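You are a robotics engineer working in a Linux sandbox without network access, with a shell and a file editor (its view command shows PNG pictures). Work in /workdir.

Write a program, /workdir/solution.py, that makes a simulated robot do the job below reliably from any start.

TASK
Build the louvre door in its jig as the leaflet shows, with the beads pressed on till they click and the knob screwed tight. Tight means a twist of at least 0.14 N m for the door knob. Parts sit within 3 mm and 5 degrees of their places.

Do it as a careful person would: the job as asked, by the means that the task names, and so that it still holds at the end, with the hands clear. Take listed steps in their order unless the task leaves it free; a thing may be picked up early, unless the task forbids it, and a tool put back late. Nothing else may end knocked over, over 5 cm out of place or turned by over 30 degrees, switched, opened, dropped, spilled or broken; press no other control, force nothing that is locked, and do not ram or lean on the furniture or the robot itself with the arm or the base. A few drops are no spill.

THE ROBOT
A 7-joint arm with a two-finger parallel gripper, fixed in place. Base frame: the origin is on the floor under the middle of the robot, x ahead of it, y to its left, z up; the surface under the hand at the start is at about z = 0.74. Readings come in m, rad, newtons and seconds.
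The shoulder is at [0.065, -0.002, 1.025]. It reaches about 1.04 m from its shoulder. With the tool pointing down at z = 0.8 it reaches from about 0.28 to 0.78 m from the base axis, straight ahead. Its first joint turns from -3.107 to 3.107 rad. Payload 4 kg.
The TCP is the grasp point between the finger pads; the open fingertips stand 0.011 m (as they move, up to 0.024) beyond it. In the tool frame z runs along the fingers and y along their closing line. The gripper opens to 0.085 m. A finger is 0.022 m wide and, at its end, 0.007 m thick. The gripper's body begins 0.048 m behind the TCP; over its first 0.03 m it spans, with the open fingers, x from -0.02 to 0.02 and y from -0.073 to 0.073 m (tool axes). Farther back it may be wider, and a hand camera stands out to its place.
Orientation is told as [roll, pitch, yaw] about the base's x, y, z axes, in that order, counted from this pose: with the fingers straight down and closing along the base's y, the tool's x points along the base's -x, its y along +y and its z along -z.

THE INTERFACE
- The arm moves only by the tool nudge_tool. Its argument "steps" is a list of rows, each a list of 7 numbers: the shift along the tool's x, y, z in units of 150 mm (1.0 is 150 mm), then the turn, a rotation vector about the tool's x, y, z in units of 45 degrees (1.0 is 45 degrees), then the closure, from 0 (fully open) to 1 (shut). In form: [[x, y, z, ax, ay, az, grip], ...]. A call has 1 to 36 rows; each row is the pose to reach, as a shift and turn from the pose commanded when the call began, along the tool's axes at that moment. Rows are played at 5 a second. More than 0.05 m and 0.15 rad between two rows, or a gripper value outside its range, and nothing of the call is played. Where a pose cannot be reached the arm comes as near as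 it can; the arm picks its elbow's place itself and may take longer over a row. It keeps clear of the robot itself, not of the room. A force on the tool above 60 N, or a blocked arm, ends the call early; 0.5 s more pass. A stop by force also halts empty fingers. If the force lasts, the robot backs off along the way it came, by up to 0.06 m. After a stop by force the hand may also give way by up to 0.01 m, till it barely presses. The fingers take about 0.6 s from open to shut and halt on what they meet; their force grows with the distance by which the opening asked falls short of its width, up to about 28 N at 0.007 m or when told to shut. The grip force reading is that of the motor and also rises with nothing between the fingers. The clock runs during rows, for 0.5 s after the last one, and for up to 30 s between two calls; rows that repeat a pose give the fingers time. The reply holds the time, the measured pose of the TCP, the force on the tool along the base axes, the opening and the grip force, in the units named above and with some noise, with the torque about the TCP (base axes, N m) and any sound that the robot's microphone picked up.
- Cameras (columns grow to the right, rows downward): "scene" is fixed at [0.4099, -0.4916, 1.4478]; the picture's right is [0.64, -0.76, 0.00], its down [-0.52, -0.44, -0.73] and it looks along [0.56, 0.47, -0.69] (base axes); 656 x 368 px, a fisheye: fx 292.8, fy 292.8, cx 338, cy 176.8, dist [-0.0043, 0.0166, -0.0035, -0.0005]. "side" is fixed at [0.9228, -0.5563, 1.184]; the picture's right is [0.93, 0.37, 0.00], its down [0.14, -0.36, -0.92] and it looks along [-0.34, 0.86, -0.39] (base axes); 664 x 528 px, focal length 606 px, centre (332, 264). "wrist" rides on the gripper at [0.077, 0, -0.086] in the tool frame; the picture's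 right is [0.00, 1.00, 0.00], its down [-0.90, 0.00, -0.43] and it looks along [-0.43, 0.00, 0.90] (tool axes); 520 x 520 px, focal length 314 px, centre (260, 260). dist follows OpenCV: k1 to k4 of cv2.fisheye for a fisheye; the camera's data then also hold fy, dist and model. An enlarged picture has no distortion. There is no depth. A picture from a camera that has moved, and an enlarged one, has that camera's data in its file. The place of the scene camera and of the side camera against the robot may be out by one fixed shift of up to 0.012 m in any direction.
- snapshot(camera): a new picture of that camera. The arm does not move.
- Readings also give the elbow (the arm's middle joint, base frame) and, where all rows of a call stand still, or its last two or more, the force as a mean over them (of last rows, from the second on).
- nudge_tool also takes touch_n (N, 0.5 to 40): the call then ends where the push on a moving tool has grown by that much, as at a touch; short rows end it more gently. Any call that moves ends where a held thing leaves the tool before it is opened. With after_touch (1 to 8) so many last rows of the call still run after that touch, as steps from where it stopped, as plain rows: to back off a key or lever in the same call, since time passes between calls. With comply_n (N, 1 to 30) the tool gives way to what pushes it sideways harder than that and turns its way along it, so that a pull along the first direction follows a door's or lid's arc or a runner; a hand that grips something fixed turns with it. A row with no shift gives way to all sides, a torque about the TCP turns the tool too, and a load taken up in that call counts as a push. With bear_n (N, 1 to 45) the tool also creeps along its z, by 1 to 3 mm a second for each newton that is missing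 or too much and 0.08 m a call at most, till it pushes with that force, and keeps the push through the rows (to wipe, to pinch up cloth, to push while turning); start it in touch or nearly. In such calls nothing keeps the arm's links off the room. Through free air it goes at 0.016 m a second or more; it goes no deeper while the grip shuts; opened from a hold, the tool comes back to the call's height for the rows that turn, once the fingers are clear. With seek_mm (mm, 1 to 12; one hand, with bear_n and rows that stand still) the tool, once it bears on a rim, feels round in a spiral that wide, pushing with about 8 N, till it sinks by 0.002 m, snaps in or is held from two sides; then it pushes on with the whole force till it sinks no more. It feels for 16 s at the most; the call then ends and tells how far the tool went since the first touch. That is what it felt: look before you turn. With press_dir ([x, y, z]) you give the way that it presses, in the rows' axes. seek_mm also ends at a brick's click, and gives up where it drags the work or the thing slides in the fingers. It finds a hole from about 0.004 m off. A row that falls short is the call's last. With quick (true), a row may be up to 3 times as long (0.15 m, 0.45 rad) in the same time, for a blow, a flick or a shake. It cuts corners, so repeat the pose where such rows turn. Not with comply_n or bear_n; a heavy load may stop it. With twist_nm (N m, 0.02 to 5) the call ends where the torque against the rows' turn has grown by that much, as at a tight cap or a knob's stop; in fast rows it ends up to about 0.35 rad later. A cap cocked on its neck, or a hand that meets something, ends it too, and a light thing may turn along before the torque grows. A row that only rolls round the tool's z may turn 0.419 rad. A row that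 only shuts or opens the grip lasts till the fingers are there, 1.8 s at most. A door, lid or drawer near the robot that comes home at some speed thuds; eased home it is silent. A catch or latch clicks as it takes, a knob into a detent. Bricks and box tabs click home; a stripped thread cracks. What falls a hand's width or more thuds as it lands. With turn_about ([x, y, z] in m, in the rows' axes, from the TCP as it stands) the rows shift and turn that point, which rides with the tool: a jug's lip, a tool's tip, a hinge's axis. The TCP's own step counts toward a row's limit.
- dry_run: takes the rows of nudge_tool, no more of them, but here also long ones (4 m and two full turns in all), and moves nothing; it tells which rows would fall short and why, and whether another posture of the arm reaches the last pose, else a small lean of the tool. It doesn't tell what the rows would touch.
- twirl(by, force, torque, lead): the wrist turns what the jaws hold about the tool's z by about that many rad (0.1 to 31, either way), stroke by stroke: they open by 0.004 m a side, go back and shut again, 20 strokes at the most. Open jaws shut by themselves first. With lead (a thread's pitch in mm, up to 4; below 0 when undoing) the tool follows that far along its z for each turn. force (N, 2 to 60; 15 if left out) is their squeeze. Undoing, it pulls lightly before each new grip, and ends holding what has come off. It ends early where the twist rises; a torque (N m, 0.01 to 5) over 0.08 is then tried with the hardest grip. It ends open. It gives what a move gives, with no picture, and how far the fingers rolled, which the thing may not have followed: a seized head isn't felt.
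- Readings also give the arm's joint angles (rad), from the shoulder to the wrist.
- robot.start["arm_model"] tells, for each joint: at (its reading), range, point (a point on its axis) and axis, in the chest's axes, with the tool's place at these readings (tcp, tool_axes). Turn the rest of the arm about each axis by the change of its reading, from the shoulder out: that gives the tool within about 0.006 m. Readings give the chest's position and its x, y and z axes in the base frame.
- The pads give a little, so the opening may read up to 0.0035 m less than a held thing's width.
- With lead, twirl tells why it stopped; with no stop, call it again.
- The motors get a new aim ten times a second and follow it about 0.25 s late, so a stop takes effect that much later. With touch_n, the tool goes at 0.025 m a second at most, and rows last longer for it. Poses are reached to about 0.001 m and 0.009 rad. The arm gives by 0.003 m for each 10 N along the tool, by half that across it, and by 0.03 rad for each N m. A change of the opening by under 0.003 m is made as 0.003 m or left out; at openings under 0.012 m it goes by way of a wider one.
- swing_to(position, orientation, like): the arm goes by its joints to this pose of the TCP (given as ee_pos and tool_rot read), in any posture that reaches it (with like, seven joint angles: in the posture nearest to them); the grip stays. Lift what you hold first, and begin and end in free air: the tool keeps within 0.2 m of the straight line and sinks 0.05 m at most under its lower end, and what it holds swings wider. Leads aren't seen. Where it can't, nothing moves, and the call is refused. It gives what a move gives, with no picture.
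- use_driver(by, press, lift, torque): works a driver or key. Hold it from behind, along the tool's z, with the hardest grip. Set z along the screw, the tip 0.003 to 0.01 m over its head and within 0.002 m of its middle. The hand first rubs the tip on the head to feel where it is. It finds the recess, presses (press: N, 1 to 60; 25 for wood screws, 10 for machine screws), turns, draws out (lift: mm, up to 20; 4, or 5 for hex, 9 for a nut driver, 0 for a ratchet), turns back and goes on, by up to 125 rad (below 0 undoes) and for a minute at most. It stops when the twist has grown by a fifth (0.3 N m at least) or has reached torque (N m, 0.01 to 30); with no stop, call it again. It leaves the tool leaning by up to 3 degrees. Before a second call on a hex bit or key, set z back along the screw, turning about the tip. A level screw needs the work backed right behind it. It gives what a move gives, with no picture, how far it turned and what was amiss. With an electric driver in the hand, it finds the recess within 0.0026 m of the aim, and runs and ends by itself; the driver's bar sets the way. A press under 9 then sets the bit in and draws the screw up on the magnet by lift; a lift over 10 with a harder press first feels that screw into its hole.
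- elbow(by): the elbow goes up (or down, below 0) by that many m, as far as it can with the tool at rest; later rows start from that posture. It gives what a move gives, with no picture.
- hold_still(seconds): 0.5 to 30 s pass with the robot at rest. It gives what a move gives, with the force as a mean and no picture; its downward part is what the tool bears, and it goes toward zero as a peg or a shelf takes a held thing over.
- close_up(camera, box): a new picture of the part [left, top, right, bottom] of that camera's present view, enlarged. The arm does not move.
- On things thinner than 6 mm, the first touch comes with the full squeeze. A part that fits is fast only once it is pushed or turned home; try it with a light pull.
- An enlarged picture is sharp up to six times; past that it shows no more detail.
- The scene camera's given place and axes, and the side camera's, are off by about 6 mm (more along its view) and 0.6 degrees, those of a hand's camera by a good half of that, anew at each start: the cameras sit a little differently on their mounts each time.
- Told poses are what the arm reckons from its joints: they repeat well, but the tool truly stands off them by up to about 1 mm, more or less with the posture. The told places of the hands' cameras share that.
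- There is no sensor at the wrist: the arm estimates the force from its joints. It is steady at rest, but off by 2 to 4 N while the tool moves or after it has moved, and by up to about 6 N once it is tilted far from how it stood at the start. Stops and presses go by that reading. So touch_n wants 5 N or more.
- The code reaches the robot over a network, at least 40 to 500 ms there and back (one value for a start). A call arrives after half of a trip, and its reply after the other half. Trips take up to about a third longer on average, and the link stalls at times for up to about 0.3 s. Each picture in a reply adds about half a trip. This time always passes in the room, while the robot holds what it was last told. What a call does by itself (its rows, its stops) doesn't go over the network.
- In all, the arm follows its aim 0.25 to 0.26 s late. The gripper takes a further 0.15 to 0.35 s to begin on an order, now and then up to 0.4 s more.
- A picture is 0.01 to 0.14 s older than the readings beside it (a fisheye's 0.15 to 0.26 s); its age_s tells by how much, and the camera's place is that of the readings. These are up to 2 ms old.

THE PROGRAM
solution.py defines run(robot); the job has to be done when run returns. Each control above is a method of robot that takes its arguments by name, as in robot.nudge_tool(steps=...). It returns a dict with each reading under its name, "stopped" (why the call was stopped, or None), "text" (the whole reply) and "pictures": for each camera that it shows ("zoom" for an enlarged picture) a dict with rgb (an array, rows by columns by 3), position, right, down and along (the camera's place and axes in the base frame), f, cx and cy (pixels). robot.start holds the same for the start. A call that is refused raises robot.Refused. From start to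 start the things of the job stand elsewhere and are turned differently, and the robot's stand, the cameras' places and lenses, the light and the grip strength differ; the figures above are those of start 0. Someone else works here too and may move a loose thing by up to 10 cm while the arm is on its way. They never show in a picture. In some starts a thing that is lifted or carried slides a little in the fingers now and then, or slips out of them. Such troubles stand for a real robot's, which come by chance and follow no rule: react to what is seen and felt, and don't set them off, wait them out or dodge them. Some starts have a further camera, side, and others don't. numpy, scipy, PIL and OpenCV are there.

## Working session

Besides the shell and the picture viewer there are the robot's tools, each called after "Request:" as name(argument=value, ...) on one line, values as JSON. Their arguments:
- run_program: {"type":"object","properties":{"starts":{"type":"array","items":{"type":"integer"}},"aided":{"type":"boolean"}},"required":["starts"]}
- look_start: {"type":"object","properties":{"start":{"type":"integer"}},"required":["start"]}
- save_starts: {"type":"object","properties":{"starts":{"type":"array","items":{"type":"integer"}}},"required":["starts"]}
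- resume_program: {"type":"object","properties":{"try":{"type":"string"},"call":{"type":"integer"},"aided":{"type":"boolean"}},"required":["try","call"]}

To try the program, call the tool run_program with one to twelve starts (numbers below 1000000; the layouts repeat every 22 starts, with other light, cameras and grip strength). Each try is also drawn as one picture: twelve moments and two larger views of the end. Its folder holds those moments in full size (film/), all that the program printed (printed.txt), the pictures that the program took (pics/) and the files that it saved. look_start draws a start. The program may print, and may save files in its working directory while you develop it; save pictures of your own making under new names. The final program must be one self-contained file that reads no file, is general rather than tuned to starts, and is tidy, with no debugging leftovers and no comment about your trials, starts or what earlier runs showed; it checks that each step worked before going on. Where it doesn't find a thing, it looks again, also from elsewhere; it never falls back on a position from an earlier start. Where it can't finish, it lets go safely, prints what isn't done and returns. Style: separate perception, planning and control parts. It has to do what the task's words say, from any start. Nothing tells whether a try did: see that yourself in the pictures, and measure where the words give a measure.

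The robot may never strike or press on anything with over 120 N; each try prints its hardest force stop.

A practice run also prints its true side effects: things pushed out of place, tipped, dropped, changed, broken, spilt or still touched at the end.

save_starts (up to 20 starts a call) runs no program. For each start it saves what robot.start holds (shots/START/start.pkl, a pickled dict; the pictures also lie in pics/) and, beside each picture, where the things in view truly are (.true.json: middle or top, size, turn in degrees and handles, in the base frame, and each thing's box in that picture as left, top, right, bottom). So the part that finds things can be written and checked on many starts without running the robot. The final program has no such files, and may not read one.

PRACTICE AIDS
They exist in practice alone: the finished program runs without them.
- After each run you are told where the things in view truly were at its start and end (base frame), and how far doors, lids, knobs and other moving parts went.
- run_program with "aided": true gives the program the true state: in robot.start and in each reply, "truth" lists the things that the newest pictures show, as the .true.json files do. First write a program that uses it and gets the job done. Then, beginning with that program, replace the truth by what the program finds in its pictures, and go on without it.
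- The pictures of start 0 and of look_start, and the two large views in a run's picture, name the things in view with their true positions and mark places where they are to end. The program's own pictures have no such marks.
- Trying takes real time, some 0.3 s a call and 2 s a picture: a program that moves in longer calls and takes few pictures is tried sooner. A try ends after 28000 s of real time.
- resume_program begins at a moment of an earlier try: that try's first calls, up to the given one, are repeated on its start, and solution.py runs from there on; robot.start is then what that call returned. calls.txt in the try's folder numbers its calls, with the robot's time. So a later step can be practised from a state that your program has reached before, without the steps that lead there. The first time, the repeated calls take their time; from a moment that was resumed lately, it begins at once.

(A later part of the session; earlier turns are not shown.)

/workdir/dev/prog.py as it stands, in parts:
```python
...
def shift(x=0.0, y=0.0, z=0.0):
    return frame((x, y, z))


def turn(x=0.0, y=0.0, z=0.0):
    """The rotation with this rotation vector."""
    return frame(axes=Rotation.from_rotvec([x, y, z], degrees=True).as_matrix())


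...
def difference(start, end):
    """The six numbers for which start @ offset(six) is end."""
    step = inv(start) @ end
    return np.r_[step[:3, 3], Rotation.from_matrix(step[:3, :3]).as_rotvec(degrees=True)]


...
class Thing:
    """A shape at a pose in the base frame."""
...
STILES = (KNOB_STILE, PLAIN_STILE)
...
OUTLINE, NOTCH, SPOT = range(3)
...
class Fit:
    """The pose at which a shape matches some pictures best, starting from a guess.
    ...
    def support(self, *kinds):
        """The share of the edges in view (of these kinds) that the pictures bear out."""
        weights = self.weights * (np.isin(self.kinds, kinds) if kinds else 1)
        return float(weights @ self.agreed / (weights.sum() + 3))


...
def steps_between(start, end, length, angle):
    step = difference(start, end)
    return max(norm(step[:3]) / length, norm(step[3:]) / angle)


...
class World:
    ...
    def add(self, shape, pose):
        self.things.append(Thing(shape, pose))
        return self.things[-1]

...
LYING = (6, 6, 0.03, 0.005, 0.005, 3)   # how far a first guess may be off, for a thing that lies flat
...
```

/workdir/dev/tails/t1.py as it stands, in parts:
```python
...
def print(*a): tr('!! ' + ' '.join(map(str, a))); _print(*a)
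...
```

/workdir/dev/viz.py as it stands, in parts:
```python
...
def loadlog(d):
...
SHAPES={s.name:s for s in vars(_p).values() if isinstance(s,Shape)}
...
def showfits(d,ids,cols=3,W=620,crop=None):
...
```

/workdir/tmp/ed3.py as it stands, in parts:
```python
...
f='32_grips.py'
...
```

```bash
cd /workdir && cat dev/src/20_perception.py dev/src/24_scene.py
```

```text
# ======================================================================================
# Perception
# ======================================================================================

class Optics:
    """What has been learnt about the hand camera: its place on the tool, the error of that, and its colours."""

    def __init__(self):
        self.mount = CAMERA_MOUNT
        self.mount_error = np.eye(4)
        self.table_colour = None


class View:
    """One picture of the hand camera."""

    def __init__(self, picture, gap, optics):
        self.rgb = np.ascontiguousarray(picture['rgb'][..., :3])
        self.focal, self.centre = picture['f'], np.array([picture['cx'], picture['cy']]) - 0.5
        axes = Rotation.from_matrix(np.column_stack([picture[k] for k in ('right', 'down', 'along')])).as_matrix()
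        self.told = frame(1000 * np.asarray(picture['position']), axes)
        self.optics = optics
        self.hidden = np.zeros(self.rgb.shape[:2], np.uint8)
        for solid in finger_solids(gap):
            self.paint(self.hidden, self.pixels(apply(inv(optics.mount @ optics.mount_error), solid)))
        self.hidden[[0, 1, -2, -1]] = self.hidden[:, [0, 1, -2, -1]] = 1
        self.depth = np.full(self.hidden.shape, 3000, np.float32)       # how far each pixel can see at the most

    @property
    def pose(self):
        return self.told @ self.optics.mount_error

    @property
    def hand(self):
        """The pose of the tool when the picture was taken."""
        return self.told @ inv(self.optics.mount)

    def materials(self):
        return materials(self)

    def pixels(self, local):
        return self.focal * local[..., :2] / np.maximum(local[..., 2:], 5) + self.centre

    def rays(self, pixels):
        """The points at a depth of 1 that these pixels see, in the camera's frame."""
        return np.concatenate([(pixels - self.centre) / self.focal, np.ones((*pixels.shape[:-1], 1))], axis=-1)

    def project(self, points):
        return self.pixels(apply(inv(self.pose), points))

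    def scale(self, points):
        """Pixels per millimetre at these points."""
        return self.focal / np.maximum(apply(inv(self.pose), points)[..., 2], 5)

    def sample(self, pixels, image=None, border=0):
        flat = np.asarray(pixels, np.float32).reshape(-1, pixels.shape[-2], 2)
        image = self.rgb.astype(np.float32) if image is None else image
        values = cv2.remap(image, flat, None, cv2.INTER_LINEAR, borderValue=(border,) * 4)
        return values.reshape(pixels.shape[:-1] + image.shape[2:])

    def covered(self, screens=()):
        """The mask of the pixels that the hand or these things take up."""
        mask = self.hidden.copy()
        for thing in screens:
            for solid in thing.shape.solids:
                corners = apply(thing.pose, solid)
                self.paint(mask, self.project(corners), 1 + 0.8 * self.scale(corners.mean(0)))
        return mask

    @staticmethod
    def paint(mask, pixels, margin=0):
        hull = cv2.convexHull(np.clip(pixels, -30000, 30000).round().astype(np.int32))
        cv2.fillConvexPoly(mask, hull, 1)
        if margin:
            cv2.polylines(mask, [hull], True, 1, int(min(2 * margin + 1, 200)))


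# ---- materials and the plan view -----------------------------------------------------

MATERIALS = ('table', 'wood', 'walnut', 'steel', 'brass', 'paper', 'pine', 'dark wood')


def log_colour(view):
    red, green, blue = cv2.split(np.log(cv2.GaussianBlur(view.rgb.astype(np.float32), (0, 0), 0.7) + 6))
    return np.dstack([red - green, blue - green, green])


def is_green(colours):
    return (colours[..., 0] < -0.07) & (colours[..., 1] < 0) & (colours[..., 2] > 4)


def table_colour(views):
    """The median colour of the green table top, or None where too little of it shows."""
    colours = np.vstack([log_colour(view)[view.hidden == 0][::7] for view in views])
    green = colours[is_green(colours)]
    return np.median(green, axis=0) if len(green) > 1500 else None


def materials(view):
    """For each pixel, how much it looks like each of MATERIALS (0 to 1)."""
    reference, own = view.optics.table_colour.copy(), table_colour([view])
    if own is not None:
        reference[2] = own[2]
    warm, blue, light = cv2.split((log_colour(view) - reference).astype(np.float32))
    yellow = warm - blue + 0.2 * ramp(view.rgb[..., 0].astype(np.float32), 245, 253) * ramp(blue, 0.02, -0.03)
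    bright, burnt_out = ramp(light, -0.2, 0.02), ramp(view.rgb[..., :2].min(2).astype(np.float32), 243, 252)
    return np.dstack([ramp(warm, 0.17, 0.09) * ramp(abs(blue), 0.15, 0.09) * ramp(light, -1.2, -0.9),
                      np.maximum(ramp(yellow, 0.28, 0.38) * bright, burnt_out),
                      ramp(warm, 0.17, 0.27) * ramp(light, 0.05, -0.08) * ramp(blue, -0.2, -0.1),
                      ramp(blue, 0.1, 0.16) * ramp(warm, 0.32, 0.25),
                      ramp(blue, -0.25, -0.38) * ramp(light, -0.3, 0),
                      ramp(yellow, 0.36, 0.3) * ramp(warm, 0.1, 0.17) * bright,
                      np.maximum(ramp(yellow, 0.28, 0.38) * np.maximum(bright, ramp(blue, -0.15, -0.25)), burnt_out),
                      ramp(warm, 0.14, 0.24) * ramp(light, 0.05, -0.15)]).astype(np.float32)


class PlanView:
    """The materials that some pictures show in a level plane, seen as from straight above."""

    CELL = 2.0

    def __init__(self, views, height, low, high, screens=()):
        self.height, self.origin = height, np.asarray(low[:2], float)
        x, y = np.meshgrid(*[np.arange(a, b, self.CELL) for a, b in zip(low[:2], high[:2])])
        points = np.dstack([x, y, np.full_like(x, height)])
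        total, weights = np.zeros(x.shape + (len(MATERIALS),), np.float32), np.zeros(x.shape, np.float32)
        for view in views:
            pixels, eye = view.project(points), view.pose[:3, 3]
            steepness = (eye[2] - height) / norm(points - eye)
            weight = (view.sample(pixels, view.covered(screens), 1) == 0) * (steepness > 0.5) * steepness ** 12
            total += weight[..., None] * np.dstack([view.sample(pixels, view.materials[..., :4].copy()),
                                                    view.sample(pixels, view.materials[..., 4:].copy())])
            weights += weight
        self.layers = {name: total[..., k] / np.maximum(weights, 1e-9) for k, name in enumerate(MATERIALS)}
        self.layers['seen'] = (weights > 0).astype(np.float32)

    def cells(self, points):
        return (np.asarray(points)[..., :2] - self.origin) / self.CELL

    def places(self, mask, stride=2):
        return np.argwhere(mask[::stride, ::stride])[:, ::-1] * stride * self.CELL + self.origin

    def erase(self, thing, margin=2):
        """Takes a thing that is already known out of the plan."""
        mask = np.zeros(self.layers['seen'].shape, np.uint8)
        View.paint(mask, self.cells(apply(thing.pose, box(*zip(thing.shape.low, thing.shape.high)))), margin / self.CELL)
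        for name in ('wood', 'brass', 'paper', 'pine') + (() if thing.shape is REST else ('walnut',)):
            self.layers[name][mask > 0] = 0

    def scores(self, pattern, places, yaws):
        """How well the pattern matches at each yaw (rows) and place (columns)."""
        result = np.zeros((len(yaws), len(places)), np.float32)
        cells = self.cells(places).astype(np.float32)
        for row, yaw in zip(result, yaws):
            axes = turn(z=yaw)[:2, :2] / self.CELL
            for layer, weight, points in pattern.zones:
                where = cells[:, None] + (points @ axes.T).astype(np.float32)
                row += weight * cv2.remap(self.layers[layer], where, None, cv2.INTER_LINEAR).mean(1)
        return result

    def refine(self, pattern, place, yaw, step):
        """The best (score, level pose at the table's height) near this place and yaw."""
        places, yaws = place + grid(span(-5, 5, 1), span(-5, 5, 1)), yaw + np.linspace(-step, step, 9)
        scores = self.scores(pattern, places, yaws)
        row, column = np.unravel_index(scores.argmax(), scores.shape)
        return scores.max(), shift(*places[column], TABLE_Z) @ turn(z=yaws[row])

    def find(self, pattern, count, within):
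        """The best matches of a pattern as (score, pose)."""
        layer, _, points = pattern.zones[0]
        places = self.places(within & (cv2.blur(self.layers[layer], (pattern.blur, pattern.blur)) > 0.15))[:30000]
        step = min(pattern.period, np.degrees(5 / norm(points).max()))
        yaws = np.arange(0, pattern.period, step)
        if not len(places):
            return []
        scores, found = self.scores(pattern, places, yaws), []
        while len(found) < count and scores.max() > 0.7 * pattern.least:
            left, matches = scores.max(0), []
            for _ in range(12):
                best = left.argmax()
                matches.append(self.refine(pattern, places[best], yaws[scores[:, best].argmax()], step))
                left[norm(places - places[best]) < 10] = 0
            score, pose = max(matches, key=lambda match: match[0])
            if score < pattern.least:
                break
            found.append((score, pose))
            local = apply(inv(pose), np.c_[places, np.full(len(places), TABLE_Z)])[:, :2]
            scores[:, (abs(local) < abs(points).max(0) + 10).all(1)] = 0
        return found


class Pattern:
    """How a thing looks from above: zones of (layer, weight, points), the first of them its body."""

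    def __init__(self, height, period, least, blur, *zones):
        self.height, self.period, self.least, self.blur, self.zones = height, period, least, blur, zones


def bar_pattern(layer, height, length, width, least):
    """A bar of this half length and half width with something else around it."""
    along, across = span(6 - length, length - 6, 12), span(4 - width, width - 4, 12)
    return Pattern(height, 180, least, 5, (layer, 0.6, grid(along, across)),
                   (layer, 0.4, grid((4 - length, length - 4), across)),
                   (layer, -0.5, grid(along, (-width - 6, width + 6))),
                   (layer, -0.5, grid((-length - 7, length + 7), across)))


def ring(radius, count=12, centres=((0, 0),)):
    angles = np.arange(count) * 2 * np.pi / count
    return np.vstack([centre + radius * np.c_[np.cos(angles), np.sin(angles)] for centre in np.asarray(centres)])


JIG_PATTERN = Pattern(15, 180, 0.5, 15, ('steel', 0.5, grid(span(-110, 110, 28), span(-58, 58, 29))),
                      ('steel', 0.5, np.vstack([grid(span(-120, 120, 30), (-120, 120)), grid((-178, 178), span(-60, 60, 20))])),
                      ('steel', -1, np.vstack([grid(span(-120, 120, 30), (-73, 73)), grid((-126, 126), span(-60, 60, 20))])))
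STILE_PATTERN = bar_pattern('wood', 26, 168, 20, 0.55)
RAIL_PATTERN = bar_pattern('wood', 30, 110, 21, 0.55)
BEAD_PATTERN = bar_pattern('walnut', 17, 125, 12, 0.5)
RACK_PATTERN = Pattern(41, 180, 0.55, 15, ('wood', 0.3, grid(span(-40, 40, 20), RACK_Y)),
                       ('wood', 0.8, grid((-69, 69), RACK_Y)), ('wood', -0.8, grid((-69, 69), RACK_Y[1:] - 13)),
                       ('wood', -0.4, grid((-79, 79), RACK_Y)))
BLOCK_PATTERN = Pattern(18, 90, 0.6, 9, ('wood', 0.6, np.vstack([ring(8, 4), ring(18, 4), ring(28, 4), box(28, 28, 0)[::2, :2]])),
                        ('wood', 0.4, np.vstack([grid((-29, 29), (-6, 6)), grid((-6, 6), (-29, 29))])),
                        ('wood', -1, np.vstack([grid((-36, 36), span(-28, 28, 14)), grid(span(-28, 28, 14), (-36, 36))])))
REST_PATTERN = Pattern(10, 180, 0.35, 15, ('pine', 0.5, grid(span(-60, 60, 15), span(-36, 36, 8))),
                       ('pine', 0.6, grid((-63, 63), span(-36, 36, 8))), ('pine', -0.6, grid((-71, 71), span(-36, 36, 8))),
                       ('table', -0.8, grid(span(-60, 60, 20), span(-37, 37, 18))),
                       ('table', 0.4, grid(span(-60, 60, 20), (-47, 47))))
KNOB_PATTERN = Pattern(24, 30, 0.36, 3, ('wood', 0.5, np.vstack([ring(5), ring(12)])), ('brass', 0.6, ring(11)),
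                       ('wood', -0.7, ring(22, 24)), ('paper', -1, ring(30, 24)))
LEAFLET_PATTERN = Pattern(0, 360, 0.55, 3, ('paper', 0.8, grid(span(-200, 200, 16), [5])),
                          ('paper', -0.8, grid(span(-200, 200, 16), [-5])),
                          ('paper', 0.2, grid((-204, 204), (4, 8))), ('paper', -0.2, grid((-222, 222), (0, 4))))
PATTERNS = {KNOB_STILE: STILE_PATTERN, PLAIN_STILE: STILE_PATTERN, RAIL: RAIL_PATTERN, BEAD: BEAD_PATTERN,
            KNOB: KNOB_PATTERN, RACK: RACK_PATTERN, BLOCK: BLOCK_PATTERN, REST: REST_PATTERN}
# ---- finding the things on the table -------------------------------------------------

def table_outline(views):
    """The corners of the table top."""
    plan = PlanView(views, TABLE_Z, (-500, -1300), (1400, 1300))
    green = cv2.morphologyEx((plan.layers['table'] > 0.7).astype(np.uint8), cv2.MORPH_OPEN, np.ones((5, 5)))
    count, labels, stats, _ = cv2.connectedComponentsWithStats(cv2.dilate(green, np.ones((9, 9))))
    if count < 2:
        raise Setback('the table is not in view')
    top = plan.places((labels == 1 + stats[1:, cv2.CC_STAT_AREA].argmax()) & (green > 0))
    return cv2.boxPoints(cv2.minAreaRect(top.astype(np.float32))).astype(float)


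def search(views, pattern, count, table, known=(), near=None, radius=300):
    """Level poses at which these pictures show the pattern on the table, leaving out what is known."""
    low, high = table.min(0) - 40, table.max(0) + 40
    if near is not None:
        low, high = near[:2] - radius, near[:2] + radius
    plan = PlanView(views, TABLE_Z + pattern.height, low, high, [t for t in known if t.shape is LEAFLET])
    within = np.zeros(plan.layers['seen'].shape, np.uint8)
    View.paint(within, plan.cells(table + 0.06 * (table.mean(0) - table)))
    for thing in known:
        if thing.shape is not LEAFLET:
            plan.erase(thing)
    return [pose for _, pose in plan.find(pattern, count, within > 0)]


def has_gone(view, thing):
    """Whether the picture shows bare table where this part was lying."""
    pattern = PATTERNS[thing.shape]
    points = apply(thing.pose, np.pad(pattern.zones[0][2], ((0, 0), (0, 1))))
    points[:, 2] = TABLE_Z + pattern.height
    pixels = view.project(points)[None]
    return np.mean(view.sample(pixels, view.materials[..., 0].copy()) * (view.sample(pixels, view.hidden, 1) == 0)) > 0.12


def shows_table(view):
    """Whether the green table top shows in the middle third of the picture."""
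    return is_green(np.array_split(log_colour(view), 3, axis=1)[1]).mean() > 0.06


def clutter(views, table, known):
    """Places on the table that are neither bare nor taken up by a known thing."""
    plans = [PlanView([view], TABLE_Z, table.min(0), table.max(0)) for view in views]
    taken = np.max([plan.layers['table'] for plan in plans], axis=0) < 0.5
    places = plans[0].places(cv2.erode(taken.astype(np.uint8), np.ones((5, 5))), 4)
    for thing in known:
        local = apply(inv(thing.pose), np.c_[places, np.full(len(places), TABLE_Z)])
        places = places[((local < thing.shape.low - 12) | (local > thing.shape.high + 12))[:, :2].any(1)]
    return places


def ways_to_lie(shape, pose):
    """What a part may be that a pattern has found at this level pose."""
    if shape in STILES:
        return [Thing(stile, pose @ shift(x) @ turn(z=yaw)) for stile in STILES for yaw in (0, 180) for x in (-4, 4)]
    if shape is BEAD:
        return [Thing(shape, pose @ shift(0, 4 * sin(roll), z - 12) @ turn(x=roll))
                for z, roll in ((12, 0), (7, 0), (7, BEAD_ROLL), (7, -BEAD_ROLL))]
    if shape in (KNOB, BLOCK):
        return [Thing(shape, pose @ shift(x, y)) for x, y in ((0, 0), *ring(4, 4))]
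    return [Thing(shape, pose)]
```

```bash
cd /workdir && python3 - <<'E'
import sys; sys.path.insert(0,'dev')
from viz import *
showfits('032_start129',[9,12,14,19],2,800)
E
```

```text
(no output)
```

View /workdir/tmp/a.png

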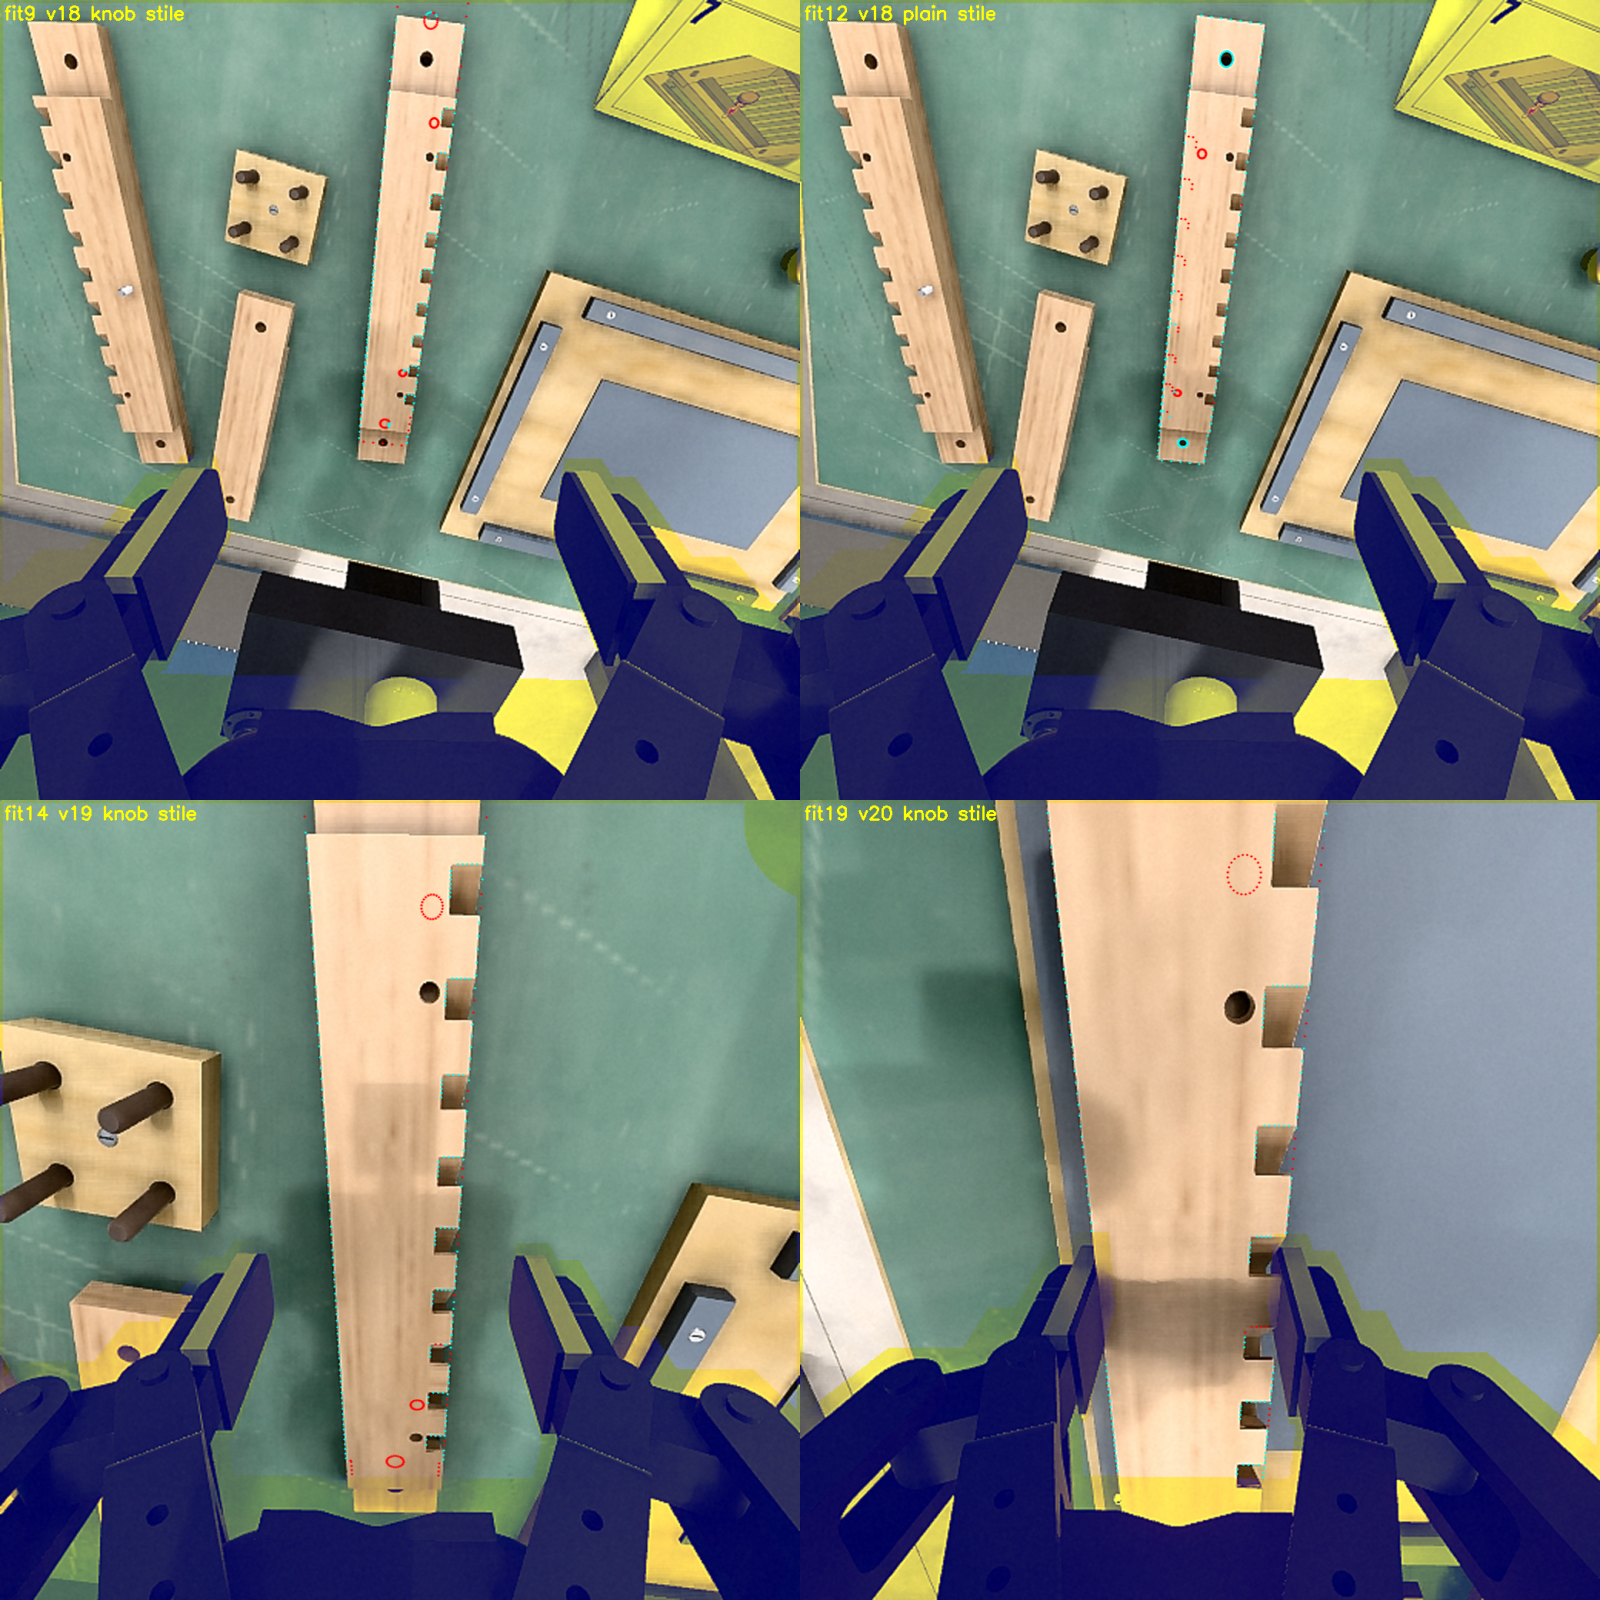

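```bash
cd /workdir && cat > tmp/st.py <<'E'
import sys,glob; sys.path.insert(0,'/workdir/dev')
from viz import *
from multiprocessing import Pool
def one(run):
    try: V,X=loadlog(run)
    except Exception: return ''
    F=X['fits']; out=[]; seen=set()
    for i,(n,vs,name,guess,pose,scr) in enumerate(F):
        if 'stile' in name and tuple(vs) not in seen and i+7<len(F) and F[i+7][1]==vs and name=='knob stile' and F[i+7][2]=='plain stile':
            seen.add(tuple(vs)); rough=guess@shift(4); sc=[Thing(SHAPES[a],p) for a,p in scr]; v=[V[j] for j in vs]
            fits=[Fit(v,s,rough@shift(x)@turn(z=yaw),LYING,screens=sc) for s in STILES for yaw in (0,180) for x in (-20,-12,-4,4,12,20)]
            key=lambda f:f.support()+f.support(NOTCH,SPOT); b=max(fits,key=key)
            wrong=max([f for f in fits if f.shape is not b.shape or steps_between(f.pose,b.pose,3,3)>1],key=key)
            out.append(f"{run} {b.shape.name[:5]} dx={difference(rough,b.pose)[0]:5.1f} {b.support():.2f} N{b.support(NOTCH):.2f} S{b.support(SPOT):.2f} | {wrong.support():.2f} N{wrong.support(NOTCH):.2f} S{wrong.support(SPOT):.2f}")
            if len(out)==2: break
    return '\n'.join(out)
if __name__=='__main__':
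    with Pool(2) as p:
        for s in p.imap(one,[r[5:] for r in sorted(glob.glob('runs/032*')+glob.glob('runs/027*')+glob.glob('runs/030*'))]): print(s,flush=True)
E
time python3 tmp/st.py | cut -c10- | paste - - | cut -c1-170
```

```text
12 plain dx=-10.4 0.95 N0.92 S0.63 | 0.85 N0.18 S0.86	16 knob  dx= -0.8 0.99 N0.92 S0.89 | 0.86 N0.26 S0.89
17 knob  dx=  0.6 0.98 N0.92 S0.87 | 0.86 N0.21 S0.90	18 knob  dx= 18.0 0.96 N0.87 S0.77 | 0.78 N0.84 S0.09
18 knob  dx=-11.4 0.95 N0.82 S0.74 | 0.80 N0.93 S0.08	19 plain dx= -0.3 0.96 N0.92 S0.75 | 0.78 N0.92 S0.11
20 knob  dx=-10.8 0.96 N0.92 S0.79 | 0.83 N0.22 S0.90	21 knob  dx=  7.8 0.99 N0.92 S0.90 | 0.87 N0.27 S0.90
4 plain dx=-11.6 0.99 N0.92 S0.90 | 0.79 N0.92 S0.18	5 knob  dx=  0.6 0.97 N0.92 S0.83 | 0.78 N0.92 S0.09
6 knob  dx=  0.2 0.95 N0.93 S0.65 | 0.79 N0.93 S0.01	7 knob  dx= -0.2 0.98 N0.92 S0.87 | 0.84 N0.17 S0.87
7 knob  dx= -9.5 0.98 N0.91 S0.83 | 0.77 N0.88 S0.12	9 knob  dx= -0.7 0.95 N0.89 S0.68 | 0.78 N0.79 S0.12
112 knob  dx=-10.6 0.98 N0.92 S0.86 | 0.85 N0.22 S0.88	113 knob  dx= -0.7 0.93 N0.92 S0.53 | 0.79 N0.92 S0.03
114 plain dx=  1.4 0.98 N0.92 S0.85 | 0.84 N0.13 S0.89	115 knob  dx=  0.5 0.98 N0.93 S0.90 | 0.84 N0.24 S0.90
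	117 knob  dx=-10.8 0.99 N0.92 S0.90 | 0.86 N0.22 S0.90
118 knob  dx= -0.0 0.93 N0.90 S0.54 | 0.80 N0.93 S0.04	119 knob  dx=-10.1 0.99 N0.92 S0.90 | 0.85 N0.20 S0.90
120 knob  dx=  8.1 0.83 N0.92 S0.90 | 0.75 N0.21 S0.90	121 knob  dx=  2.7 0.96 N0.92 S0.74 | 0.77 N0.92 S0.04
122 plain dx=  0.6 0.98 N0.92 S0.90 | 0.85 N0.24 S0.90	122 knob  dx=-10.8 0.99 N0.93 S0.89 | 0.87 N0.28 S0.89
123 knob  dx=  4.9 0.95 N0.92 S0.62 | 0.81 N0.84 S0.04	116 knob  dx=-10.8 0.99 N0.93 S0.90 | 0.86 N0.21 S0.90
124 knob  dx= -0.3 0.96 N0.92 S0.70 | 0.77 N0.92 S0.02	125 knob  dx=  9.9 0.98 N0.92 S0.88 | 0.87 N0.28 S0.89
126 knob  dx= -0.5 0.98 N0.93 S0.88 | 0.86 N0.23 S0.88	127 knob  dx=  0.6 0.97 N0.92 S0.79 | 0.85 N0.21 S0.82
128 knob  dx=  0.3 0.97 N0.93 S0.80 | 0.79 N0.93 S0.06	129 plain dx=-12.7 0.97 N0.92 S0.90 | 0.77 N0.92 S0.15
130 knob  dx=  0.5 0.98 N0.92 S0.90 | 0.84 N0.27 S0.90	131 knob  dx= -0.7 0.98 N0.92 S0.88 | 0.86 N0.21 S0.90
132 knob  dx=  0.2 0.82 N0.92 S0.53 | 0.71 N0.92 S0.00	133 knob  dx= -0.1 0.98 N0.92 S0.88 | 0.85 N0.21 S0.89
134 knob  dx= -1.2 0.98 N0.92 S0.84 | 0.86 N0.23 S0.85	
real	0m36.845s
user	1m7.791s
sys	0m2.111s
```

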